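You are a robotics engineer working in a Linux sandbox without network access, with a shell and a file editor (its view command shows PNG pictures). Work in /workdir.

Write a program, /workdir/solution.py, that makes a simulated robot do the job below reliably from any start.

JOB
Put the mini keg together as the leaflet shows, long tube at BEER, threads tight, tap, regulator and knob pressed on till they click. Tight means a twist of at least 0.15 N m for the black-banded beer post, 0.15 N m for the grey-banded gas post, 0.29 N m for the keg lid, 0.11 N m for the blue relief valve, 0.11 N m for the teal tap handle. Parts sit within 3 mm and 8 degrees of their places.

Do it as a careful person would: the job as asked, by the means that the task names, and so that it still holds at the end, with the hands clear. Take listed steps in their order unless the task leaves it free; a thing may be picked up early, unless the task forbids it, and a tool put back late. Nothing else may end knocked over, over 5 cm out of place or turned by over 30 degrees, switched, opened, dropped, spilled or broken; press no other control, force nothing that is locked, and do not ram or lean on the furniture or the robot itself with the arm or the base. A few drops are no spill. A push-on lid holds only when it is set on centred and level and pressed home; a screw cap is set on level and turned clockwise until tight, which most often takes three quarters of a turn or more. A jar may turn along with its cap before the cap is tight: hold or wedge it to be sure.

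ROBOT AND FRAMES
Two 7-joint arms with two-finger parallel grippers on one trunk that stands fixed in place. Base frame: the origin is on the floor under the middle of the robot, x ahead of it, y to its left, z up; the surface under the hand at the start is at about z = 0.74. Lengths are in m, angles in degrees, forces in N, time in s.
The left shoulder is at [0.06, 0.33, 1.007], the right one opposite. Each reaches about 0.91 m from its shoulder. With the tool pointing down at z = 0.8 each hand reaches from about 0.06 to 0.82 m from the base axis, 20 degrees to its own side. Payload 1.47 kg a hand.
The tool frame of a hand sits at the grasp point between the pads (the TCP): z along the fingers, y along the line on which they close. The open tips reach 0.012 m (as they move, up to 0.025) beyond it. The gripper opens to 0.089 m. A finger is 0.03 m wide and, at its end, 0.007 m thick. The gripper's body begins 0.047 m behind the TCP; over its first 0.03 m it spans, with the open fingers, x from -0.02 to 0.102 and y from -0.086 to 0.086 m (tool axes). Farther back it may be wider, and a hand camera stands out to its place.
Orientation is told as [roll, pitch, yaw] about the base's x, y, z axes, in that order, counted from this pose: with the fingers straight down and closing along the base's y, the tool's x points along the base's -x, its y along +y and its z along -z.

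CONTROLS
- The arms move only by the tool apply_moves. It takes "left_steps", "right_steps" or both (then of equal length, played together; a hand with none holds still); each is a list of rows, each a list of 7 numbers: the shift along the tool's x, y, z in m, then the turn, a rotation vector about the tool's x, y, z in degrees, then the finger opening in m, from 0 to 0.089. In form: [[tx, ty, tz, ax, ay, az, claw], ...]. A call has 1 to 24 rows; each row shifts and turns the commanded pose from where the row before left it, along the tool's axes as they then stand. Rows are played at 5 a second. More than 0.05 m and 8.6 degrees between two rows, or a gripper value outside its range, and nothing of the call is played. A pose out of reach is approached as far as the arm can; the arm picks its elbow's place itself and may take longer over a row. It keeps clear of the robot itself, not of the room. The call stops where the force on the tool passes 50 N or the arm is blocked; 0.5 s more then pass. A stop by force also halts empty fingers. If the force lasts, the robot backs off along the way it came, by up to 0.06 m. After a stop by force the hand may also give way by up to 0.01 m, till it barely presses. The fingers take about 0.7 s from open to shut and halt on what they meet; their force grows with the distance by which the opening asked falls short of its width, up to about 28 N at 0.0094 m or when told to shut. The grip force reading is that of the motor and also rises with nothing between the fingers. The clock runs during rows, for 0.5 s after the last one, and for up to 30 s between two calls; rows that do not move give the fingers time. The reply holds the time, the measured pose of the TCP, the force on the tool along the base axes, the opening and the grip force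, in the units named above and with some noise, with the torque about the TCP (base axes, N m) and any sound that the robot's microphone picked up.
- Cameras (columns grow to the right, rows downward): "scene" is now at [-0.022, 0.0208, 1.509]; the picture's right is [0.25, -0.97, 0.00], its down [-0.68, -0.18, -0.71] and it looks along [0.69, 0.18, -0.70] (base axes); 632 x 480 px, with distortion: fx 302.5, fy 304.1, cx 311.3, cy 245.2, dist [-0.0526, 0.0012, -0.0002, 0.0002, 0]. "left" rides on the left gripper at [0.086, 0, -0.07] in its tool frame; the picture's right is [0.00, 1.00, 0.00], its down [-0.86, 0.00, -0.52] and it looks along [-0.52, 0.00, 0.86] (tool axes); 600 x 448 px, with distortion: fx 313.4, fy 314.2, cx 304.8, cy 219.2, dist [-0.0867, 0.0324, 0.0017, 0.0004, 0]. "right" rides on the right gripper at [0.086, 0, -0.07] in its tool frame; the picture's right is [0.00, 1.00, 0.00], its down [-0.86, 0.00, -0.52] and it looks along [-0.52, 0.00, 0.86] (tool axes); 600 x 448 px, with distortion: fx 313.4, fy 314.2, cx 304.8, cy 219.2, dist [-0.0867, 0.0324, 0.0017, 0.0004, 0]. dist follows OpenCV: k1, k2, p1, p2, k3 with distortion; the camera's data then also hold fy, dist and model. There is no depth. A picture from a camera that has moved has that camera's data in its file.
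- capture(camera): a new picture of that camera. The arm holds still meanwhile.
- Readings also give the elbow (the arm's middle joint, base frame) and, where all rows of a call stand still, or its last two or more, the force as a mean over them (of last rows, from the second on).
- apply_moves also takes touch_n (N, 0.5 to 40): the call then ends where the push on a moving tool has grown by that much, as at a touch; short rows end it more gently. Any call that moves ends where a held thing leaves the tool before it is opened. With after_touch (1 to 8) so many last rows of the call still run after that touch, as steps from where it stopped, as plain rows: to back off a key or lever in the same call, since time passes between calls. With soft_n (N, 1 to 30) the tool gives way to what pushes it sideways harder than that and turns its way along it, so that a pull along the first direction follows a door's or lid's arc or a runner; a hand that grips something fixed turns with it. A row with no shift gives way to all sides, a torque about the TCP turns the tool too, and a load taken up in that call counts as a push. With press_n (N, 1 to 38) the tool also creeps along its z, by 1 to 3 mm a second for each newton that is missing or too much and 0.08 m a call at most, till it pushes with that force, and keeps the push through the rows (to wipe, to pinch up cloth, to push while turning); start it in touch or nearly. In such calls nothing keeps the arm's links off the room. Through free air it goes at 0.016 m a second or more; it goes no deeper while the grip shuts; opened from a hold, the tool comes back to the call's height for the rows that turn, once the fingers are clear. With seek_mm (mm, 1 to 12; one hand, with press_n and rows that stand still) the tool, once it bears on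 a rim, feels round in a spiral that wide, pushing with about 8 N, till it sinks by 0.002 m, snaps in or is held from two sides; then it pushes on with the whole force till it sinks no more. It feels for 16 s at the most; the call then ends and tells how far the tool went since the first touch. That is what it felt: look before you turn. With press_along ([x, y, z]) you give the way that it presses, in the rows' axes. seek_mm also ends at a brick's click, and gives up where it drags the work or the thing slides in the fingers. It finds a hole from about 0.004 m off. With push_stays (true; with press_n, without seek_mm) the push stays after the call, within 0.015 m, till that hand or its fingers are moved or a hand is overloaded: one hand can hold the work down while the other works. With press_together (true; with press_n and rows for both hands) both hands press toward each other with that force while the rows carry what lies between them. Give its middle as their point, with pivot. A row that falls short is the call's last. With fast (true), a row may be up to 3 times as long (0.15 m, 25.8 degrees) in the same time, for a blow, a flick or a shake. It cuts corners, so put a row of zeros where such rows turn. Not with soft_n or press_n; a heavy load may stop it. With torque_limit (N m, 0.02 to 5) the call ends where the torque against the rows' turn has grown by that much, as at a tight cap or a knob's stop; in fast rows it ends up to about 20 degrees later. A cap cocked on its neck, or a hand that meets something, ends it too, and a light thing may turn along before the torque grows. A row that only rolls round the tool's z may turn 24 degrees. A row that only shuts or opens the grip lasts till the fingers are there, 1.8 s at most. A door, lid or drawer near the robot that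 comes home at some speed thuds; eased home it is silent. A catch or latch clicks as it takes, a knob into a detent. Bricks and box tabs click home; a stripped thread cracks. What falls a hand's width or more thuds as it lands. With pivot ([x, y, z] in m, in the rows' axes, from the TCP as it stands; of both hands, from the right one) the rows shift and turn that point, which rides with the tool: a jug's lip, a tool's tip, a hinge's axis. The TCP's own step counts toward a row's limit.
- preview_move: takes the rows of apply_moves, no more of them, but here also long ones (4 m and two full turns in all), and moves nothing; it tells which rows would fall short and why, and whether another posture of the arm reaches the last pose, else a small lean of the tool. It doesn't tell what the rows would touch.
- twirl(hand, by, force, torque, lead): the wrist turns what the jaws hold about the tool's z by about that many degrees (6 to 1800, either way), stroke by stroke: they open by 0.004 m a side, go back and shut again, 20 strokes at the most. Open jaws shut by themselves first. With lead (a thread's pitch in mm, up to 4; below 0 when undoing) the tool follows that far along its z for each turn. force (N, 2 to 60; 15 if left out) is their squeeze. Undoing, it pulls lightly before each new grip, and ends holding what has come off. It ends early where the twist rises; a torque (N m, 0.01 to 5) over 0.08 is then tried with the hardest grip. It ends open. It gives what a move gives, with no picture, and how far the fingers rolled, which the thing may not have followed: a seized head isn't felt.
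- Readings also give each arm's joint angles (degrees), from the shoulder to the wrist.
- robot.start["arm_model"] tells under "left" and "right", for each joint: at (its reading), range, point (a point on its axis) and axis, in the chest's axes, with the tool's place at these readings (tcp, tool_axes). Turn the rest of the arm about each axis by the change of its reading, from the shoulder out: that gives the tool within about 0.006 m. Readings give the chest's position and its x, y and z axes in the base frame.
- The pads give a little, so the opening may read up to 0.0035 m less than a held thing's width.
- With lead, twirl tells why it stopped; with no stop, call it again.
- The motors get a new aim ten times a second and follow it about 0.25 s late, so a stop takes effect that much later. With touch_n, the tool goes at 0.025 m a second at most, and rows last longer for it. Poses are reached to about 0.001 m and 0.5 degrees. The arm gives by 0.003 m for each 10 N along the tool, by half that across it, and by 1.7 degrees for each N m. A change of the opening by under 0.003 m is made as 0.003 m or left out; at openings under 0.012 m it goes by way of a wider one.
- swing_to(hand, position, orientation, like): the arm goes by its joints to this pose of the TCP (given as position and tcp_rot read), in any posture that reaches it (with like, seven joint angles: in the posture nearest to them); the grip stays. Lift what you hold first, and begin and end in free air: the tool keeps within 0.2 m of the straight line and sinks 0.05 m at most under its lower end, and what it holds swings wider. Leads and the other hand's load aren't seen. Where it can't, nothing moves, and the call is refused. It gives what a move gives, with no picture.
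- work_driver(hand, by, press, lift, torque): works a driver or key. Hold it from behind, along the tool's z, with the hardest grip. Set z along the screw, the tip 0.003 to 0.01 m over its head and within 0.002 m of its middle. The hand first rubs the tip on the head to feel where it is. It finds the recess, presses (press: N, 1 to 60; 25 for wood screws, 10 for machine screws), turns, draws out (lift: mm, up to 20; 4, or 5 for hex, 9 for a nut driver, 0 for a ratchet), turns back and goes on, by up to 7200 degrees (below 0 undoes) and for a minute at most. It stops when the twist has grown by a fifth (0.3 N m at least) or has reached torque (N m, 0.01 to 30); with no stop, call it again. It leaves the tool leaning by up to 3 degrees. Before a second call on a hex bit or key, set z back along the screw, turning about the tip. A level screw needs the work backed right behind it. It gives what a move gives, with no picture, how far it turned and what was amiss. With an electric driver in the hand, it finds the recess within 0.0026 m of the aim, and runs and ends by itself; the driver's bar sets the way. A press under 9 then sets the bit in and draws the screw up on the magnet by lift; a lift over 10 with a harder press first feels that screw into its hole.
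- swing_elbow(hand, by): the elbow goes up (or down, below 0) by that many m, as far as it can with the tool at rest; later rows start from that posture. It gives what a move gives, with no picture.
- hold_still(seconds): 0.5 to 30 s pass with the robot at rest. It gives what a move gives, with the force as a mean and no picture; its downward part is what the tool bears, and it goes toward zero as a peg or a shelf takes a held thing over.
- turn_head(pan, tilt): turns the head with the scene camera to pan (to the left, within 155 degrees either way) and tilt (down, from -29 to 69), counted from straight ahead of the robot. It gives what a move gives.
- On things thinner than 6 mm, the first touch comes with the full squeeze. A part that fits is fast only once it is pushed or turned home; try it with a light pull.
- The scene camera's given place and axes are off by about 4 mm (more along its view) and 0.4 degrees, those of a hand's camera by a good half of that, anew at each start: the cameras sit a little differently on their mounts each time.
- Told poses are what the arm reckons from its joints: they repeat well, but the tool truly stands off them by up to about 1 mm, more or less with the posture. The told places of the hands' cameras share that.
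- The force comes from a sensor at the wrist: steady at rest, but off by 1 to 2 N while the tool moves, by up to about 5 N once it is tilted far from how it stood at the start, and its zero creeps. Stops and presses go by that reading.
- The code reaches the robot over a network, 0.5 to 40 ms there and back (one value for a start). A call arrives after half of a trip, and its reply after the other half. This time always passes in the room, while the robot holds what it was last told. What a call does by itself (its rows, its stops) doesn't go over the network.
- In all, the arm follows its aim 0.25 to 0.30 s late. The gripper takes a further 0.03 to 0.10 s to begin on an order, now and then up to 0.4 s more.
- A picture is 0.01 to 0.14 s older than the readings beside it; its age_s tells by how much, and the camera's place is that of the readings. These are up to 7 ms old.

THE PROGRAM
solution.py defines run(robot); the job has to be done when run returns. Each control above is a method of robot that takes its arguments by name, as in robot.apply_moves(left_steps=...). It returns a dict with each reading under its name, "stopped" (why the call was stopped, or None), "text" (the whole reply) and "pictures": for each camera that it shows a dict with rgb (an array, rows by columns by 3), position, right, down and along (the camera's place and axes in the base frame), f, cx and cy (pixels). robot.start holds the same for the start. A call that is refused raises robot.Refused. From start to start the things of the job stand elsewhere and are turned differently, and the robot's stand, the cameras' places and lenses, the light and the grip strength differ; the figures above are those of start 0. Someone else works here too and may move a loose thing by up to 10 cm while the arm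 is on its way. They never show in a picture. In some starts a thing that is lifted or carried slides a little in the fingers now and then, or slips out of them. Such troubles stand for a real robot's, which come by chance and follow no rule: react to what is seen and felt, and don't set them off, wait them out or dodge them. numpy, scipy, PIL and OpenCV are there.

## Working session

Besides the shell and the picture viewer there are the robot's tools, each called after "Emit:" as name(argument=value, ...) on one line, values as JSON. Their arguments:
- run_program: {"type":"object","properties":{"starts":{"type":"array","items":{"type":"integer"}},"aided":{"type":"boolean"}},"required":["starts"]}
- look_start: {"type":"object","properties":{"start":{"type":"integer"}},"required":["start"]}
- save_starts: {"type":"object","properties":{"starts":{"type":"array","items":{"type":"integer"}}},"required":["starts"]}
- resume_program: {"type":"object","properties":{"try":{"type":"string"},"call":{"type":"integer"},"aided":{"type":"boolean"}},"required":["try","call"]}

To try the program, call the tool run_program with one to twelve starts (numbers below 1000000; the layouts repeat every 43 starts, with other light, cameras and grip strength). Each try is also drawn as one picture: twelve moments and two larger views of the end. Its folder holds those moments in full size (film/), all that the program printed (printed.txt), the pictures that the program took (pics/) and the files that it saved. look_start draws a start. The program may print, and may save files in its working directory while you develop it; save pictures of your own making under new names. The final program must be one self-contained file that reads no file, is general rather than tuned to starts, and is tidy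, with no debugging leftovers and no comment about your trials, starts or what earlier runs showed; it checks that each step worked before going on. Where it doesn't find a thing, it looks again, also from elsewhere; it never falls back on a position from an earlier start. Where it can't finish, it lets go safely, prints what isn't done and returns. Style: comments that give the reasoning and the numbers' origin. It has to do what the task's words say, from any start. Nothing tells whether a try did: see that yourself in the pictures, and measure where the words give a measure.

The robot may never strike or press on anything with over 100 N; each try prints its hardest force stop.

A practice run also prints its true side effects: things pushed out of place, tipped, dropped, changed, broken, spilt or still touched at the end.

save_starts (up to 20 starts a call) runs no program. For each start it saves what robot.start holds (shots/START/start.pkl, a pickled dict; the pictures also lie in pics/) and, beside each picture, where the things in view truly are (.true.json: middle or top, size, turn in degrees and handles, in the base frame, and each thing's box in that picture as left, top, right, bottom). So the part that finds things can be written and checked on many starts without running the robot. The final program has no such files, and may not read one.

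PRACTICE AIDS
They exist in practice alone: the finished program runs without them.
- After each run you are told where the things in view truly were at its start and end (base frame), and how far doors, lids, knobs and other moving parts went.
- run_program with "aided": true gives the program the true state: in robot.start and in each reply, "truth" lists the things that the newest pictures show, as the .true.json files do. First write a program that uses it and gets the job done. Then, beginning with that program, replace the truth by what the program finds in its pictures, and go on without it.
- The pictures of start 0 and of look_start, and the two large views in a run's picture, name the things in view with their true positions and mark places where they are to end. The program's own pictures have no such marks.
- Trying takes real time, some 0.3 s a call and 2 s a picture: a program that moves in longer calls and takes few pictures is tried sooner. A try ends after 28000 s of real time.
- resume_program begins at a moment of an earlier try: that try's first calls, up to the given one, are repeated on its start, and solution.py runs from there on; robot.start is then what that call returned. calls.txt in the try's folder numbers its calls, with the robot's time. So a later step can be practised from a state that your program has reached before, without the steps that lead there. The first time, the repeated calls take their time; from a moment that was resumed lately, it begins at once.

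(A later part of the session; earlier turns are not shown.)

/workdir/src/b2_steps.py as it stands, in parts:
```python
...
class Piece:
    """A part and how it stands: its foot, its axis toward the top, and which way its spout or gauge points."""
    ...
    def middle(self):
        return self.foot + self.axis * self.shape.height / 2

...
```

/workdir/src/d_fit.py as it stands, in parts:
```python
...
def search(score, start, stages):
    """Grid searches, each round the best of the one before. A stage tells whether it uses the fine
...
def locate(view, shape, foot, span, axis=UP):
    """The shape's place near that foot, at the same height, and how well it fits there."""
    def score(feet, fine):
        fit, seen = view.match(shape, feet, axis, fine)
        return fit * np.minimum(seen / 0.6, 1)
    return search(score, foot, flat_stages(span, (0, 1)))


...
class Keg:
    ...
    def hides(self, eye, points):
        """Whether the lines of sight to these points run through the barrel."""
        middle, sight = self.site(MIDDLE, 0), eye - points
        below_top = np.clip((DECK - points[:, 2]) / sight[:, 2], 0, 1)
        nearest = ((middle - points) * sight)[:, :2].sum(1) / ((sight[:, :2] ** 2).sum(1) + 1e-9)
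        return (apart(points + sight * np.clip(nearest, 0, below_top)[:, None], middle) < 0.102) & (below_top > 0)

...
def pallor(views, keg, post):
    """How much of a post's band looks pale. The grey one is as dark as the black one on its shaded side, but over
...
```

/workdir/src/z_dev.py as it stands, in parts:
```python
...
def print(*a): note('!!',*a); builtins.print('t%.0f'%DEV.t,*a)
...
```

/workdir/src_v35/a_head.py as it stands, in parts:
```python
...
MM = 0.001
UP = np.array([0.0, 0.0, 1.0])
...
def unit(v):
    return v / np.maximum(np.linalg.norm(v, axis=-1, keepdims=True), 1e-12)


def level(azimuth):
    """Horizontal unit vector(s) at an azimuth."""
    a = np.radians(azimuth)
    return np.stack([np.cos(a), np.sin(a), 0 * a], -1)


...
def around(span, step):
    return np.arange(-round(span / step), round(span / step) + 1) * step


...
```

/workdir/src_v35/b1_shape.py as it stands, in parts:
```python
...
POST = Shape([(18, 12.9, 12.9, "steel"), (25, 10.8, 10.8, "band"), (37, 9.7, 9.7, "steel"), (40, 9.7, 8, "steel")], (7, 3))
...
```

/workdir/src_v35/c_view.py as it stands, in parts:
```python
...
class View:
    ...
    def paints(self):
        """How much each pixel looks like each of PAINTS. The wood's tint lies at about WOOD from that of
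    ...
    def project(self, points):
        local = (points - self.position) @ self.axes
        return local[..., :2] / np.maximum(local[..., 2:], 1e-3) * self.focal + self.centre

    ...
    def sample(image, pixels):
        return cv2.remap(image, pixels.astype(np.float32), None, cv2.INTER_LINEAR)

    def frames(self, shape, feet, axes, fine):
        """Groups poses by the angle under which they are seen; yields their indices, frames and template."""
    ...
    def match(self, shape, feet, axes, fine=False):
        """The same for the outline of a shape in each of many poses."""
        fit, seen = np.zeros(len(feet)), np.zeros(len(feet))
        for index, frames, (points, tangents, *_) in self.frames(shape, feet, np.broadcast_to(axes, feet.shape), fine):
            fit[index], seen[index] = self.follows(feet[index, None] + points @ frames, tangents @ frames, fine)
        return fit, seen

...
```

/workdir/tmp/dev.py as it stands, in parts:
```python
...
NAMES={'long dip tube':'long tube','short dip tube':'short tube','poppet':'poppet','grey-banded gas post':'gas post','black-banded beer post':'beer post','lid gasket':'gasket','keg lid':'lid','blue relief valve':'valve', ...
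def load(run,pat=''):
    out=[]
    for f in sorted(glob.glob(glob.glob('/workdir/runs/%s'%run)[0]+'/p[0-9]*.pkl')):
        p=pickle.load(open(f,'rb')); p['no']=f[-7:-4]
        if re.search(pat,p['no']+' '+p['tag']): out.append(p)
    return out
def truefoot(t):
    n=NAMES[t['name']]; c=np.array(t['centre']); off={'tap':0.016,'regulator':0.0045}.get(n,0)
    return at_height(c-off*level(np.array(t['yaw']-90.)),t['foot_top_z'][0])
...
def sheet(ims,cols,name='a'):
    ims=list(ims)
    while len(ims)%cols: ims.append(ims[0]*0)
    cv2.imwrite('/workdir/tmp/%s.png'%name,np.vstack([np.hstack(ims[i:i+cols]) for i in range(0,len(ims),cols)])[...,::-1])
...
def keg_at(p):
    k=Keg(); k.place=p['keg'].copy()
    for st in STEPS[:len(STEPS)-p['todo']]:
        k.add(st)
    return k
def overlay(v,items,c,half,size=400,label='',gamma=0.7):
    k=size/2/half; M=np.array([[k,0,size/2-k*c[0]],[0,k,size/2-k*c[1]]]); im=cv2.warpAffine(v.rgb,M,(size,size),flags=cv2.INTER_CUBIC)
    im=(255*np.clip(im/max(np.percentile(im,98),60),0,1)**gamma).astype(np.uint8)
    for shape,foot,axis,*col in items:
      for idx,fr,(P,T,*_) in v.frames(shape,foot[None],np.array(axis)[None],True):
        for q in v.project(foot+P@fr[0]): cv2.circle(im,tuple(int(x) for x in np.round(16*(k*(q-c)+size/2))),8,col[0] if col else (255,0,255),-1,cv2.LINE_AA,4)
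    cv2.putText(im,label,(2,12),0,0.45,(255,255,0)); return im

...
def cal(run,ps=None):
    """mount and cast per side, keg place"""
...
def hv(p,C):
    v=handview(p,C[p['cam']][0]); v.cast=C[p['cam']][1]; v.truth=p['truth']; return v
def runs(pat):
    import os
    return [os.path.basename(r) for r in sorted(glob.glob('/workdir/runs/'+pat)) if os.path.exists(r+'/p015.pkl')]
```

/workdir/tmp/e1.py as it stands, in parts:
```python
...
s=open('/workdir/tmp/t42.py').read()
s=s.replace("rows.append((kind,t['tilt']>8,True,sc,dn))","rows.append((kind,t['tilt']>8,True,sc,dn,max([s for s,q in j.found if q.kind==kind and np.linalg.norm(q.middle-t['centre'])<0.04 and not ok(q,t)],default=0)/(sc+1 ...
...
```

Emit:
run_program(starts=[44,45,46,47,53,56,60,64], aided=true)

```text
start 44: the program ran to its end; ended at 786 s after 383 calls; force stops 0; side effects: none; picture: runs/036_start44/film.png
truly, at the start (base frame, m): long dip tube middle [0.676, 0.338, 0.82], turned -67.0 degrees; poppet middle [0.713, 0.249, 0.772], turned -67.0 degrees; short dip tube middle [0.704, 0.18, 0.759], turned 6.0 degrees; poppet middle [0.732, 0.205, 0.772], turned -67.0 degrees; lid gasket middle [0.56, 0.244, 0.743], turned -131.0 degrees; black-banded beer post middle [0.774, 0.019, 0.76], turned 49.0 degrees; black beer tap middle [0.676, -0.108, 0.772], turned 85.0 degrees; grey-banded gas post middle [0.419, 0.013, 0.76], turned -97.0 degrees; grey gas regulator middle [0.61, -0.137, 0.772], turned 3.0 degrees; keg lid middle [0.773, -0.123, 0.749], turned -39.0 degrees; blue relief valve middle [0.426, -0.205, 0.75], turned -98.0 degrees; teal tap handle middle [0.685, -0.221, 0.767], turned 60.0 degrees; yellow pressure knob middle [0.491, -0.24, 0.747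], turned -19.0 degrees; valve rest middle [0.57, -0.22, 0.745], turned -90.0 degrees; mini keg middle [0.6, 0.05, 0.843], turned -90.0 degrees; blue hose plug middle [0.411, 0.649, 0.748], turned 0.0 degrees
truly, at the end (base frame, m): lid gasket middle [0.567, 0.043, 0.912], turned -124.0 degrees; black-banded beer post middle [0.6, -0.018, 0.92], turned 102.0 degrees; black beer tap middle [0.676, -0.108, 0.772], turned 85.0 degrees; grey-banded gas post middle [0.6, 0.118, 0.92], turned -48.0 degrees; grey gas regulator middle [0.61, -0.137, 0.772], turned 3.0 degrees; keg lid middle [0.773, -0.123, 0.749], turned -39.0 degrees; blue relief valve middle [0.426, -0.205, 0.75], turned -98.0 degrees; teal tap handle middle [0.685, -0.221, 0.767], turned 60.0 degrees; yellow pressure knob middle [0.491, -0.24, 0.747], turned -19.0 degrees; mini keg middle [0.6, 0.05, 0.843], turned -90.0 degrees; leaflet middle [0.943, 0.032, 0.973], turned -90.0 degrees; tube stand middle [0.704, 0.271, 0.754], turned -67.0 degrees; knurled bonnet middle [0.46, -0.55, 0.75], turned 90.0 degrees; valve rest middle [0.57, -0.22, 0.745], turned -90.0 degrees; leaflet riser middle [0.944, 0.032, 0.79], turned -90.0 degrees; worn washer middle [0.46, -0.45, 0.744], turned -90.0 degrees
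t387 gasket: the gasket slipped out
t422 LYING gasket [0.569, 0.05, 0.913] 20 MISSED
t448 BAD CONFIRM gasket
t451 BAD CONFIRM gasket
t454 gasket: the fingers met something on the way down
t486 LYING gasket [0.569, 0.05, 0.913] 20 MISSED
t502 BAD CONFIRM gasket
t505 gasket: the fingers met something on the way down
t537 LYING gasket [0.569, 0.05, 0.913] 20 MISSED
t572 LYING gasket [0.569, 0.05, 0.913] 20 MISSED
t602 BAD CONFIRM gasket
t604 BAD CONFIRM gasket
t614 gasket: it has tipped in the fingers
t658 LYING gasket [0.567, 0.043, 0.912] 20 MISSED
t694 LYING gasket [0.567, 0.043, 0.912] 20 MISSED
t717 BAD CONFIRM gasket
t719 BAD CONFIRM gasket
t721 BAD CONFIRM gasket
t725 gasket: the fingers shut to 0 mm
t757 LYING gasket [0.567, 0.043, 0.912] 20 MISSED
t774 BAD CONFIRM gasket
t779 gasket: it is no longer where it was
dev stop
real 1553 cpu 243

start 45: the program did not end by itself; ended at 50 s after 35 calls; force stops 0; side effects: none; picture: runs/036_start45/film.png
truly, at the start (base frame, m): long dip tube middle [0.696, 0.306, 0.82], turned -101.0 degrees; poppet middle [0.678, 0.212, 0.772], turned -101.0 degrees; short dip tube middle [0.667, 0.102, 0.759], turned -91.0 degrees; poppet middle [0.669, 0.165, 0.772], turned -101.0 degrees; lid gasket middle [0.562, 0.207, 0.743], turned -52.0 degrees; black-banded beer post middle [0.814, 0.259, 0.76], turned 111.0 degrees; black beer tap middle [0.754, -0.206, 0.772], turned 123.0 degrees; grey-banded gas post middle [0.554, 0.106, 0.76], turned 50.0 degrees; grey gas regulator middle [0.711, -0.399, 0.772], turned -54.0 degrees; keg lid middle [0.621, -0.209, 0.749], turned -111.0 degrees; blue relief valve middle [0.48, 0.003, 0.75], turned 71.0 degrees; teal tap handle middle [0.457,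 -0.095, 0.767], turned -50.0 degrees; yellow pressure knob middle [0.527, -0.414, 0.747], turned 106.0 degrees; valve rest middle [0.62, -0.32, 0.745], turned -90.0 degrees; mini keg middle [0.65, -0.05, 0.843], turned -90.0 degrees; worn washer middle [0.51, -0.55, 0.744], turned -90.0 degrees
truly, at the end (base frame, m): long dip tube middle [0.696, 0.306, 0.82], turned -101.0 degrees; poppet middle [0.678, 0.212, 0.772], turned -101.0 degrees; short dip tube middle [0.667, 0.102, 0.759], turned -91.0 degrees; poppet middle [0.669, 0.165, 0.772], turned -101.0 degrees; lid gasket middle [0.562, 0.207, 0.743], turned -52.0 degrees; black-banded beer post middle [0.814, 0.259, 0.76], turned 111.0 degrees; black beer tap middle [0.754, -0.206, 0.772], turned 123.0 degrees; grey-banded gas post middle [0.554, 0.106, 0.76], turned 50.0 degrees; grey gas regulator middle [0.711, -0.399, 0.772], turned -54.0 degrees; keg lid middle [0.621, -0.209, 0.749], turned -111.0 degrees; blue relief valve middle [0.48, 0.003, 0.75], turned 71.0 degrees; teal tap handle middle [0.457, -0.095, 0.767], turned -50.0 degrees; yellow pressure knob middle [0.527, -0.414, 0.747], turned 106.0 degrees; mini keg middle [0.65, -0.05, 0.843], turned -90.0 degrees; tube stand middle [0.683, 0.235, 0.754], turned -101.0 degrees; knurled bonnet middle [0.51, -0.65, 0.75], turned 90.0 degrees

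start 46: the simulator could not run this start; take another

start 47: the simulator could not run this start; take another

start 53: the program ran to its end; ended at 800 s after 395 calls; force stops 0; side effects: none; picture: runs/036_start53/film.png
truly, at the start (base frame, m): long dip tube middle [0.664, 0.342, 0.82], turned -87.0 degrees; poppet middle [0.669, 0.246, 0.772], turned -87.0 degrees; poppet middle [0.672, 0.198, 0.772], turned -87.0 degrees; lid gasket middle [0.444, 0.218, 0.743], turned -75.0 degrees; black-banded beer post middle [0.443, 0.328, 0.76], turned 31.0 degrees; black beer tap middle [0.707, -0.106, 0.772], turned -166.0 degrees; grey-banded gas post middle [0.592, 0.277, 0.76], turned 31.0 degrees; grey gas regulator middle [0.709, -0.201, 0.772], turned 141.0 degrees; keg lid middle [0.372, 0.052, 0.749], turned 160.0 degrees; teal tap handle middle [0.522, -0.274, 0.767], turned 59.0 degrees; yellow pressure knob middle [0.367, -0.272, 0.747], turned -74.0 degrees; mini keg middle [0.55, 0.05, 0.843], turned -90.0 degrees; valve rest middle [0.52, -0.22, 0.745], turned -90.0 degrees
truly, at the end (base frame, m): poppet middle [0.529, -0.021, 0.921], turned -105.0 degrees; lid gasket middle [0.53, 0.047, 0.903], turned -75.0 degrees; black-banded beer post middle [0.528, -0.021, 0.92], turned 38.0 degrees; black beer tap middle [0.512, -0.021, 0.959], turned -90.0 degrees; grey-banded gas post middle [0.53, 0.115, 0.92], turned 117.0 degrees; grey gas regulator middle [0.526, 0.115, 0.958], turned -92.0 degrees; keg lid middle [0.529, 0.047, 0.915], turned 86.0 degrees; blue relief valve middle [0.529, 0.047, 0.929], turned -10.0 degrees; teal tap handle middle [0.528, -0.021, 1.006], turned 71.0 degrees; yellow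 pressure knob middle [0.53, 0.115, 0.986], turned -147.0 degrees; knurled bonnet middle [0.41, -0.55, 0.75], turned 90.0 degrees; blue hose plug middle [0.361, 0.649, 0.748], turned 0.0 degrees; blue gas hose middle [0.395, 0.559, 0.744]; blue hose plug middle [0.429, 0.649, 0.748], turned 0.0 degrees; red hose plug middle [0.476, 0.649, 0.748], turned 0.0 degrees; worn washer middle [0.41, -0.45, 0.744], turned -90.0 degrees
t501 no plan valve [ 0.17  -0.034  0.74 ]
real 1652 cpu 177

start 56: the simulator could not run this start; take another

start 60: the program ran to its end; ended at 773 s after 380 calls; force stops 0; side effects: none; picture: runs/036_start60/film.png
truly, at the start (base frame, m): long dip tube middle [0.618, 0.391, 0.82], turned -110.0 degrees; poppet middle [0.585, 0.301, 0.772], turned -110.0 degrees; short dip tube middle [0.728, 0.313, 0.759], turned 26.0 degrees; poppet middle [0.568, 0.256, 0.772], turned -110.0 degrees; lid gasket middle [0.463, 0.287, 0.743], turned 52.0 degrees; black-banded beer post middle [0.352, 0.217, 0.76], turned -91.0 degrees; black beer tap middle [0.549, -0.059, 0.772], turned 164.0 degrees; grey-banded gas post middle [0.727, 0.168, 0.76], turned 55.0 degrees; grey gas regulator middle [0.633, -0.18, 0.772], turned -25.0 degrees; keg lid middle [0.715, 0.015, 0.749], turned -124.0 degrees; blue relief valve middle [0.445, -0.089, 0.75], turned -79.0 degrees; teal tap handle middle [0.386, -0.167, 0.767], turned 34.0 degrees; yellow pressure knob middle [0.467, -0.254, 0.747], turned 50.0 degrees; mini keg middle [0.55, 0.1, 0.843], turned -90.0 degrees; valve rest middle [0.52, -0.17, 0.745], turned -90.0 degrees; tube stand middle [0.593, 0.324, 0.754], turned -110.0 degrees
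truly, at the end (base frame, m): poppet middle [0.554, 0.162, 0.921], turned -67.0 degrees; lid gasket middle [0.553, 0.095, 0.903], turned 49.0 degrees; black-banded beer post middle [0.552, 0.027, 0.92], turned -36.0 degrees; black beer tap middle [0.536, 0.028, 0.959], turned -95.0 degrees; grey-banded gas post middle [0.553, 0.163, 0.92], turned 12.0 degrees; grey gas regulator middle [0.549, 0.163, 0.958], turned -91.0 degrees; keg lid middle [0.553, 0.095, 0.915], turned 75.0 degrees; blue relief valve middle [0.553, 0.095, 0.929], turned -66.0 degrees; teal tap handle middle [0.552, 0.027, 1.006], turned -2.0 degrees; yellow pressure knob middle [0.553, 0.163, 0.986], turned 31.0 degrees; blue gas hose middle [0.395, 0.609, 0.744]; knurled bonnet middle [0.41, -0.5, 0.75], turned 90.0 degrees; blue hose plug middle [0.361, 0.699, 0.748], turned 0.0 degrees; blue hose plug middle [0.429, 0.699, 0.748], turned 0.0 degrees; red hose plug middle [0.476, 0.699, 0.748], turned 0.0 degrees; red gas hose middle [0.51, 0.609, 0.744]
t693 BAD CONFIRM handle
real 1597 cpu 138

start 64: the program ran to its end; ended at 905 s after 378 calls; force stops 0; side effects: none; picture: runs/036_start64/film.png
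truly, at the start (base frame, m): long dip tube middle [0.577, 0.458, 0.82], turned -81.0 degrees; poppet middle [0.591, 0.363, 0.772], turned -81.0 degrees; short dip tube middle [0.524, 0.248, 0.759], turned -36.0 degrees; poppet middle [0.598, 0.315, 0.772], turned -81.0 degrees; lid gasket middle [0.464, 0.35, 0.743], turned -2.0 degrees; black-banded beer post middle [0.646, 0.235, 0.76], turned 158.0 degrees; black beer tap middle [0.59, -0.07, 0.772], turned -36.0 degrees; grey gas regulator middle [0.613, -0.228, 0.772], turned -156.0 degrees; keg lid middle [0.427, -0.078, 0.749], turned 91.0 degrees; blue relief valve middle [0.507, -0.066, 0.75], turned 149.0 degrees; teal tap handle middle [0.359, 0.079, 0.767], turned -80.0 degrees; yellow pressure knob middle [0.427, -0.22, 0.747], turned -2.0 degrees; valve rest middle [0.52, -0.17, 0.745], turned -90.0 degrees; mini keg middle [0.55, 0.1, 0.843], turned -90.0 degrees; new washer middle [0.51, -0.4, 0.756], turned -90.0 degrees; worn washer middle [0.41, -0.4, 0.744], turned -90.0 degrees
truly, at the end (base frame, m): long dip tube middle [0.525, 0.034, 0.844], turned -82.0 degrees; poppet middle [0.526, 0.169, 0.921], turned -81.0 degrees; short dip tube middle [0.525, 0.169, 0.897], turned -123.0 degrees; poppet middle [0.525, 0.034, 0.921], turned -81.0 degrees; lid gasket middle [0.464, 0.35, 0.743], turned -2.0 degrees; black-banded beer post middle [0.646, 0.235, 0.76], turned 158.0 degrees; black beer tap middle [0.59, -0.07, 0.772], turned -36.0 degrees; grey-banded gas post middle [0.704, 0.096, 0.76], turned 79.0 degrees; grey gas regulator middle [0.613, -0.228, 0.772], turned -156.0 degrees; keg lid middle [0.427, -0.078, 0.749], turned 91.0 degrees; blue relief valve middle [0.507, -0.066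, 0.75], turned 149.0 degrees; teal tap handle middle [0.359, 0.079, 0.767], turned -80.0 degrees; yellow pressure knob middle [0.427, -0.22, 0.747], turned -2.0 degrees; mini keg middle [0.525, 0.101, 0.843], turned -90.0 degrees; knurled bonnet middle [0.41, -0.5, 0.75], turned 90.0 degrees; valve rest middle [0.52, -0.17, 0.745], turned -90.0 degrees
t179 no plan gas post [ 0.153 -0.004  0.74 ]
t270 gas post: it could not be fetched
t379 gas post: it could not be fetched
t506 BAD CONFIRM gas post
t509 BAD CONFIRM gas post
t514 gas post: the fingers shut to 14 mm
t627 gas post: it is no longer where it was
t744 gas post: it is no longer where it was
t860 BAD CONFIRM gas post
t873 BAD CONFIRM gas post
t886 BAD CONFIRM gas post
t899 BAD CONFIRM gas post
t899 gas post: it could not be fetched
dev stop
real 1643 cpu 368
```

```bash
cd /workdir; free -m; nproc; cat /sys/fs/cgroup/memory.max /sys/fs/cgroup/memory.peak /sys/fs/cgroup/memory.events 2>/dev/null; ps aux | grep t42 | head -3; cut -c1-150 tmp/o42.txt | grep -v ghost | tail -45; ls runs/036_start45 runs/036_start46; tail -3 runs/036_start45/log.txt | cut -c1-200; cat runs/036_start45/printed.txt; df -h /workdir | tail -1
```

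```text
               total        used        free      shared  buff/cache   available
Mem:            3984        1572        1951          13         702        2412
Swap:              0           0           0
2
agent     7632  0.0  0.0   4320  2692 ?        S    16:28   0:00 grep t42
035_start0 first 56s
035_start19 first 58s
  ok short tube tilt 85 rel [0.152 0.154 0.005] score 0.24 nose 0 rival 0.00  0
runs/036_start45:
calls.txt
film
film.png
log.txt
p001.pkl
p002.pkl
p003.pkl
p004.pkl
p005.pkl
p006.pkl
p007.pkl
p008.pkl
p009.pkl
p010.pkl
p011.pkl
p012.pkl
p013.pkl
p014.pkl
p015.pkl
pics
printed.txt
solution.py

runs/036_start46:
log.txt
p001.pkl
p002.pkl
p003.pkl
p004.pkl
p005.pkl
p006.pkl
p007.pkl
p008.pkl
p009.pkl
p010.pkl
p011.pkl
p012.pkl
p013.pkl
p014.pkl
p015.pkl
pics
printed.txt
solution.py
#33   pic 014 sweep long tube
#34 t49.7 l fly n6 fast=1.0 0.5347 0.0501 1.0228 h0.0 t22.1 F-0.1,-0.5,0.0  g0.0/20 q3=-0 q7=44 
#35   pic 015 sweep long tube
/dev/vda        252G  9.5G   72G  12% /
```

```bash
cd /workdir; grep -n "== plan\|confirm\|!!\|stock" runs/036_start64/log.txt | sed -n '8,50p' | cut -c1-170
```

```text
105:== plan poppet left cost 4.0 tilt 0 width 12 pick [  0.5907   0.3644   0.7949 337.5      0.    ] place [  0.5499   0.1686   0.9439 337.5      0.    ]
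108:      confirm err [-0.3 -0.   0. ] nose None moved 1.0
128:!! no plan gas post [ 0.153 -0.004  0.74 ]
142:== plan gas post left cost 2.5 tilt 0 width 25 pick [  0.7027   0.0964   0.7754 225.       0.    ] place [ 0.5244  0.1701  0.9399 90.      0.    ]
145:      confirm err [1.5 0.4 0. ] nose None moved 1.0
146:== plan gas post left cost 0.8 tilt 0 width 25 pick [ 0.6447  0.235   0.7754 82.5     0.    ] place [ 0.5244  0.1701  0.9399 90.      0.    ]
149:== plan gas post left cost 2.5 tilt 0 width 25 pick [  0.7027   0.0964   0.7754 225.       0.    ] place [ 0.5244  0.1701  0.9399 90.      0.    ]
152:      confirm err [1.5 1.1 0. ] nose None moved 1.0
153:== plan gas post left cost 0.8 tilt 0 width 25 pick [ 0.6447  0.235   0.7754 82.5     0.    ] place [ 0.5244  0.1701  0.9399 90.      0.    ]
156:== plan gas post left cost 2.5 tilt 0 width 25 pick [  0.7027   0.0964   0.7754 225.       0.    ] place [ 0.5244  0.1701  0.9399 90.      0.    ]
159:      confirm err [0.8 0.4 0. ] nose None moved 1.0
160:== plan gas post left cost 0.8 tilt 0 width 25 pick [ 0.6447  0.235   0.7754 82.5     0.    ] place [ 0.5244  0.1701  0.9399 90.      0.    ]
163:== plan gas post left cost 2.5 tilt 0 width 25 pick [  0.7027   0.0964   0.7754 225.       0.    ] place [ 0.5244  0.1701  0.9399 90.      0.    ]
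166:      confirm err [0.8 0.4 0. ] nose None moved 1.0
167:!! gas post: it could not be fetched
193:stock [('gas post', [0.703, 0.097, 0.74], 0), ('beer post', [0.645, 0.235, 0.74], 0), ('gasket', [0.463, 0.35, 0.74], 0), ('lid', [0.425, -0.079, 0.74], 0), ('valve',
194:== plan gas post left cost 2.8 tilt 0 width 25 pick [  0.7027   0.0971   0.7754 225.       0.    ] place [ 0.5245  0.1697  0.9399 90.      0.    ]
199:      confirm err [0.8 0.4 0. ] nose None moved 2.0
200:== plan gas post left cost 0.8 tilt 0 width 25 pick [ 0.6447  0.235   0.7754 82.5     0.    ] place [ 0.5245  0.1697  0.9399 90.      0.    ]
203:== plan gas post left cost 2.5 tilt 0 width 25 pick [  0.7027   0.0971   0.7754 225.       0.    ] place [ 0.5245  0.1697  0.9399 90.      0.    ]
206:      confirm err [0.8 1.1 0. ] nose None moved 2.0
207:== plan gas post left cost 0.8 tilt 0 width 25 pick [ 0.6447  0.235   0.7754 82.5     0.    ] place [ 0.5245  0.1697  0.9399 90.      0.    ]
210:== plan gas post left cost 2.5 tilt 0 width 25 pick [  0.7027   0.0971   0.7754 225.       0.    ] place [ 0.5245  0.1697  0.9399 90.      0.    ]
213:      confirm err [1.5 1.1 0. ] nose None moved 2.0
214:== plan gas post left cost 0.8 tilt 0 width 25 pick [ 0.6447  0.235   0.7754 82.5     0.    ] place [ 0.5245  0.1697  0.9399 90.      0.    ]
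217:== plan gas post left cost 2.5 tilt 0 width 25 pick [  0.7027   0.0971   0.7754 225.       0.    ] place [ 0.5245  0.1697  0.9399 90.      0.    ]
220:      confirm err [0.8 1.1 0. ] nose None moved 2.0
221:== plan gas post left cost 0.8 tilt 0 width 25 pick [ 0.6447  0.235   0.7754 82.5     0.    ] place [ 0.5245  0.1697  0.9399 90.      0.    ]
224:!! gas post: it could not be fetched
252:stock [('gas post', [0.703, 0.097, 0.74], 0), ('beer post', [0.644, 0.235, 0.74], 0), ('gasket', [0.463, 0.349, 0.74], 0), ('lid', [0.425, -0.079, 0.74], 0), ('valve'
271:stock [('beer post', [0.644, 0.235, 0.74], 0), ('gas post', [0.702, 0.096, 0.74], 0), ('gasket', [0.463, 0.349, 0.74], 0), ('lid', [0.426, -0.078, 0.74], 0), ('valve'
275:== plan gas post left cost 17.4 tilt 30 width 0 pick [  0.5161   0.0282   0.9303 -98.7352  30.    ] place [  0.3822  -0.1567   0.7703 240.      30.    ]
278:      confirm lying [-182.1  -66.9  160. ] heading 0 lean 0 79.0 0
279:== plan gas post left cost 2.2 tilt 10 width 25 pick [  0.5219   0.0292   0.9376 270.      10.    ] place [ 0.5243  0.1698  0.9421 45.     10.    ]
282:      confirm err [-179.3  -71.1  160. ] nose None moved 194.0
283:!! BAD CONFIRM gas post
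284:== plan gas post left cost 2.4 tilt 10 width 25 pick [  0.5247   0.025    0.9376 270.      10.    ] place [ 0.5243  0.1698  0.9421 45.     10.    ]
287:      confirm err [-179.3  -70.4  160. ] nose None moved 193.0
288:!! BAD CONFIRM gas post
291:!! gas post: the fingers shut to 14 mm
315:stock [('beer post', [0.645, 0.235, 0.74], 0), ('gas post', [0.703, 0.097, 0.74], 0), ('gasket', [0.463, 0.35, 0.74], 0), ('lid', [0.425, -0.078, 0.74], 0), ('valve',
334:stock [('beer post', [0.645, 0.235, 0.74], 0), ('gas post', [0.703, 0.096, 0.74], 0), ('gasket', [0.463, 0.35, 0.74], 0), ('lid', [0.425, -0.078, 0.74], 0), ('valve',
338:== plan gas post left cost 17.4 tilt 30 width 0 pick [  0.5151   0.0285   0.9303 -98.7352  30.    ] place [  0.3822  -0.1567   0.7703 240.      30.    ]
```

```bash
cd /workdir; pkill -f t42.py; grep "pic.*approach gas" runs/036_start64/log.txt | head -5; cat > tmp/t74.py <<'EOF'
exec(open('/workdir/tmp/dev.py').read())
run=sys.argv[1]; ps=load(run); C=cal(run,ps); ims=[]
for kind in('gas post','beer post'):
  row=[]
  for p in ps[:int(sys.argv[2])]:
    if p['cam']=='scene': continue
    t=[t for t in p['truth'] if NAMES.get(t['name'])==kind]
    if not t or not re.match('approach gas|first|sweep',p['tag']): continue
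    v=hv(p,C); q=Piece(kind,truefoot(t[0])); c=v.project(q.middle); keg=keg_at(p)
    if not(10<c[0]<590 and 10<c[1]<438) or not v.open[int(c[1]),int(c[0])]: continue
    d=np.linalg.norm(q.middle-v.position)
    row.append(overlay(v,[],c,0.035/d*314,size=170,label='%s %s %.2f'%(p['no'],kind[:3],pallor([v],keg,q)*1.3),gamma=0.8))
  row=row[:4]+row[4:][-4:]; ims+=row+[row[0]*0]*(8-len(row))
sheet(ims,8)
EOF
python3 tmp/t74.py 036_start64 42
```

```text
#112   pic 029 approach gas post
#114   pic 030 approach gas post
#116   pic 031 approach gas post
#118   pic 032 approach gas post
#120   pic 033 approach gas post
```

View /workdir/tmp/a.png

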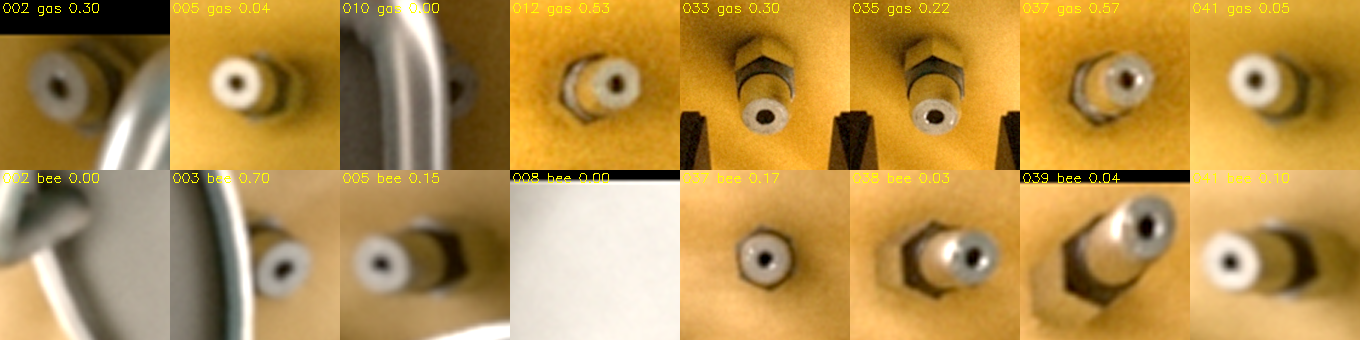

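```bash
cd /workdir; cat > tmp/t75.py <<'EOF'
exec(open('/workdir/tmp/dev.py').read())
import os
def load2(run,pat):
    for f in sorted(glob.glob('/workdir/runs/%s/p0[0-5]*.pkl'%run)):
        p=pickle.load(open(f,'rb')); p['no']=f[-7:-4]
        if re.search(pat,p['no']+' '+p['tag']): yield p
D=[]
for run in sum([runs(a) for a in sys.argv[1:]],[]):
    if not os.path.exists('/workdir/runs/%s/p020.pkl'%run): continue
    C=cal(run,None if os.path.exists('/workdir/tmp/cal_%s.pkl'%run) else list(load2(run,'^0(0|1[0-5])')))
    for p in load2(run,'^0(0[2-9]|1[0-5]) |approach .* post'):
        if not p['truth']: continue
        v=hv(p,C); keg=keg_at(p); pos=np.array(p['read'][p['cam']+'_position'])
        for t in p['truth']:
            kind=NAMES.get(t['name'])
            if kind not in('gas post','beer post') or t['tilt']>5 or t['centre'][2]>0.85: continue
            close='approach' in p['tag']
            if close and np.linalg.norm(np.array(t['centre'])-pos)>0.1: continue
            q=Piece(kind,truefoot(t)); c=v.project(q.middle)
            if not(5<c[0]<595 and 5<c[1]<443) or not v.open[int(c[1]),int(c[0])] or keg.hides(v.position,q.middle[None])[0]: continue
            foot,fit=locate(v,POST,q.foot,2.1*MM); _,frames,_=next(v.frames(POST,foot[None],UP[None],True))
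            band=np.vstack([0.011*level(around(100,10))+z*UP for z in(0.019,0.021,0.023,0.024,0.025)]); px=v.project(foot+band@frames[0])[None]
            top=v.project(foot+0.04*UP+0.006*level(np.arange(0,360,30.)))[None]
            wood=v.project(foot+0.03*level(np.arange(0,360,15.)))[None]
            D.append(dict(run=run,no=p['no'],kind=kind,close=close,cos=unit(v.position-q.middle)[2],fit=fit,pale=v.sample(v.paints[3],px).reshape(5,-1),light=v.sample(v.light,px).reshape(5,-1),
               rgb=v.sample(v.rgb,px).reshape(5,-1,3),top=v.sample(v.rgb,top)[0],wood=v.sample(v.rgb,wood)[0],im=overlay(v,[],c,0.028/np.linalg.norm(q.middle-v.position)*314,size=110,label='',gamma=0.8)))
pickle.dump(D,open('tmp/posts.pkl','wb')); print(len(D))
EOF
timeout 570 python3 tmp/t75.py '036_*' '035_*' '034_*' '033_*' '030_*' '029_*' '028_*' '027_*'
cat > tmp/t76.py <<'EOF'
exec(open('/workdir/tmp/dev.py').read())
D=pickle.load(open('tmp/posts.pkl','rb'))
def show(name,f):
    a=np.sort([f(d) for d in D if d['close'] and d['cos']<0.9 and d['kind']=='gas post']); b=np.sort([f(d) for d in D if d['close'] and d['cos']<0.9 and d['kind']=='beer post'])
    out='%-14s close gas %s med %.2f | beer med %.2f %s'%(name,a[[0,1,8,9,10]].round(2),np.median(a),np.median(b),b[-3:].round(2))
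    diffs=[]
    for run in sorted({d['run'] for d in D}):
        g=[[f(d) for d in D if d['run']==run and not d['close'] and d['kind']==k] for k in('gas post','beer post')]
        if g[0] and g[1]: diffs.append(np.mean(g[0])-np.mean(g[1]))
    print(out,' far diff',np.sort(diffs)[:4].round(2),'med %.2f'%np.median(diffs))
show('pale',lambda d:d['pale'][[1,3]].mean())
L=lambda x:np.log(x.clip(0)+4)
for ch,nm in((2,'blue'),(1,'green')):
  for pc in(25,50,75,90):
    show('%s p%d top'%(nm,pc),lambda d:np.percentile(L(d['rgb'][1:4,2:-2,ch]),pc)-np.median(L(d['top'][:,ch])))
    show('%s p%d wood'%(nm,pc),lambda d:np.percentile(L(d['rgb'][1:4,2:-2,ch]),pc)-np.median(L(d['wood'][:,ch])))
EOF
python3 tmp/t76.py
```

```text
600
pale           close gas [0.19 0.22 0.31 0.32 0.38] med 0.87 | beer med 0.09 [0.19 0.2  0.21]  far diff [0.08 0.16 0.17 0.18] med 0.40
blue p25 top   close gas [-2.8  -2.7  -1.69 -1.68 -1.68] med -0.13 | beer med -1.98 [-1.51 -1.41 -1.09]  far diff [0.28 0.36 0.41 0.46] med 1.13
blue p25 wood  close gas [-0.73 -0.7  -0.55 -0.54 -0.49] med -0.08 | beer med -1.62 [-1.15 -1.09 -1.05]  far diff [-0.68 -0.64  0.02  0.1 ] med 1.28
blue p50 top   close gas [-2.4  -2.28 -1.51 -1.47 -1.46] med 0.06 | beer med -1.69 [-1.25 -1.23 -0.93]  far diff [0.39 0.57 0.6  0.65] med 1.30
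blue p50 wood  close gas [-0.51 -0.45 -0.3  -0.27 -0.26] med 0.31 | beer med -1.44 [-0.97 -0.96 -0.79]  far diff [-0.41 -0.31  0.12  0.22] med 1.55
blue p75 top   close gas [-2.13 -2.04 -1.19 -1.15 -1.08] med 0.45 | beer med -1.39 [-0.62 -0.6  -0.58]  far diff [0.37 0.39 0.6  0.6 ] med 1.03
blue p75 wood  close gas [-0.24 -0.22  0.06  0.07  0.12] med 0.53 | beer med -1.04 [-0.64 -0.56 -0.55]  far diff [-0.11 -0.1  -0.08  0.36] med 1.26
blue p90 top   close gas [-1.96 -1.11 -0.63 -0.61 -0.52] med 0.58 | beer med -0.97 [0.05 0.24 0.47]  far diff [0.17 0.21 0.29 0.3 ] med 0.75
blue p90 wood  close gas [0.28 0.37 0.48 0.49 0.49] med 0.65 | beer med -0.59 [0.14 0.37 0.73]  far diff [-0.36 -0.25 -0.05  0.17] med 0.94
green p25 top  close gas [-2.09 -1.99 -1.19 -1.15 -1.05] med -0.17 | beer med -1.17 [-0.81 -0.7  -0.67]  far diff [0.09 0.11 0.11 0.2 ] med 0.66
green p25 wood close gas [-1.27 -1.21 -1.11 -0.86 -0.86] med -0.55 | beer med -1.55 [-1.35 -1.32 -1.28]  far diff [0.16 0.18 0.21 0.27] med 0.81
green p50 top  close gas [-1.83 -1.73 -1.05 -1.   -0.93] med 0.02 | beer med -0.96 [-0.6  -0.57 -0.55]  far diff [0.17 0.24 0.25 0.26] med 0.76
green p50 wood close gas [-1.12 -1.04 -0.91 -0.77 -0.74] med -0.21 | beer med -1.40 [-1.13 -1.08 -1.06]  far diff [0.1  0.25 0.29 0.29] med 0.91
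green p75 top  close gas [-1.53 -1.48 -0.81 -0.8  -0.65] med 0.35 | beer med -0.77 [-0.27 -0.26 -0.2 ]  far diff [0.19 0.27 0.27 0.3 ] med 0.66
green p75 wood close gas [-0.79 -0.79 -0.56 -0.53 -0.4 ] med -0.01 | beer med -1.09 [-0.82 -0.75 -0.68]  far diff [-0.11  0.23  0.29  0.35] med 0.80
green p90 top  close gas [-1.35 -0.96 -0.44 -0.42 -0.42] med 0.48 | beer med -0.52 [0.14 0.26 0.28]  far diff [-0.02  0.07  0.15  0.22] med 0.55
green p90 wood close gas [-0.49 -0.46 -0.34 -0.3  -0.16] med 0.06 | beer med -0.81 [-0.42 -0.33 -0.2 ]  far diff [-0.17  0.12  0.23  0.25] med 0.68
```

```bash
cd /workdir; cat >> tmp/t76.py <<'EOF'
print('==')
for pc in(40,50,60):
  for w in(0.25,0.4,0.5,0.7):
    show('p%d w%.2f'%(pc,w),lambda d:np.percentile(L(d['rgb'][1:4,2:-2,2]),pc)-w*np.median(L(d['top'][:,2]))-(1-w)*np.median(L(d['wood'][:,2])))
f=lambda d:np.median(L(d['rgb'][1:4,2:-2,2]))-np.median(L(d['wood'][:,2]))
for run in sorted({d['run'] for d in D}):
    g=[[f(d) for d in D if d['run']==run and not d['close'] and d['kind']==k] for k in('gas post','beer post')]
    if g[0] and g[1] and np.mean(g[0])-np.mean(g[1])<0.5: print(run,np.round(g[0],1),np.round(g[1],1),[(d['no'],round(float(d['cos']),2),round(float(d['fit']),2)) for d in D if d['run']==run and not d['close'] and d['kind']=='beer post'])
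EOF
python3 tmp/t76.py | sed -n '/==/,$p'
```

```text
==
p40 w0.25      close gas [-0.94 -0.92 -0.69 -0.68 -0.62] med 0.19 | beer med -1.57 [-1.28 -1.25 -1.13]  far diff [-0.14  0.03  0.22  0.48] med 1.48
p40 w0.40      close gas [-1.26 -1.24 -0.87 -0.86 -0.8 ] med 0.19 | beer med -1.67 [-1.32 -1.28 -1.17]  far diff [0.08 0.3  0.34 0.53] med 1.40
p40 w0.50      close gas [-1.49 -1.44 -0.99 -0.98 -0.91] med 0.20 | beer med -1.70 [-1.35 -1.23 -1.19]  far diff [0.23 0.35 0.51 0.54] med 1.35
p40 w0.70      close gas [-1.93 -1.83 -1.24 -1.22 -1.15] med 0.10 | beer med -1.76 [-1.36 -1.24 -1.12]  far diff [0.46 0.46 0.53 0.55] med 1.28
p50 w0.25      close gas [-0.8  -0.79 -0.61 -0.61 -0.56] med 0.32 | beer med -1.48 [-1.22 -1.21 -1.04]  far diff [-0.04  0.21  0.25  0.42] med 1.56
p50 w0.40      close gas [-1.09 -1.05 -0.79 -0.79 -0.74] med 0.30 | beer med -1.57 [-1.24 -1.24 -1.08]  far diff [0.18 0.33 0.52 0.52] med 1.55
p50 w0.50      close gas [-1.29 -1.28 -0.91 -0.91 -0.86] med 0.29 | beer med -1.58 [-1.25 -1.19 -1.1 ]  far diff [0.32 0.39 0.5  0.62] med 1.48
p50 w0.70      close gas [-1.72 -1.69 -1.15 -1.14 -1.1 ] med 0.22 | beer med -1.66 [-1.27 -1.15 -1.09]  far diff [0.46 0.49 0.62 0.63] med 1.37
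p60 w0.25      close gas [-0.76 -0.71 -0.51 -0.51 -0.47] med 0.37 | beer med -1.37 [-1.14 -1.03 -0.88]  far diff [0.05 0.33 0.33 0.39] med 1.38
p60 w0.40      close gas [-1.05 -0.96 -0.69 -0.69 -0.65] med 0.38 | beer med -1.46 [-1.15 -1.03 -0.92]  far diff [0.27 0.45 0.47 0.51] med 1.37
p60 w0.50      close gas [-1.25 -1.19 -0.81 -0.81 -0.76] med 0.38 | beer med -1.48 [-1.1  -1.04 -0.94]  far diff [0.42 0.53 0.53 0.54] med 1.37
p60 w0.70      close gas [-1.65 -1.64 -1.05 -1.04 -1.  ] med 0.35 | beer med -1.54 [-1.05 -0.99 -0.99]  far diff [0.49 0.57 0.61 0.63] med 1.32
029_start3 [-1.5 -1.2 -1.1] [-1.4 -1.7 -1.7 -1.5 -1.3 -0.8] [('006', 0.62, 0.49), ('008', 0.91, 0.45), ('009', 0.93, 0.41), ('013', 0.66, 0.53), ('014', 0.73, 0.52), ('015', 0.95, 0.45)]
030_start4 [-1.4 -1.7 -0.9 -0.2] [-0.5 -1.1 -0.3] [('005', 0.96, 0.56), ('006', 0.74, 0.46), ('012', 0.92, 0.5)]
030_start8 [-0.8 -1.  -0.9 -0.5  0.3 -0.3 -1.1] [-0.8 -1.4 -0.9] [('005', 0.99, 0.53), ('006', 0.81, 0.49), ('012', 0.86, 0.45)]
033_start16 [-1.  -0.8 -0.9] [ 1.  -1.7 -1.7 -1.9 -1.2] [('003', 0.93, 0.34), ('006', 0.68, 0.48), ('007', 0.75, 0.51), ('008', 0.97, 0.45), ('015', 0.91, 0.44)]
033_start4 [-1.5 -1.6 -1.3 -0.8 -0.1] [-0.7 -1.2 -0.4] [('005', 0.96, 0.53), ('006', 0.74, 0.48), ('012', 0.92, 0.5)]
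```

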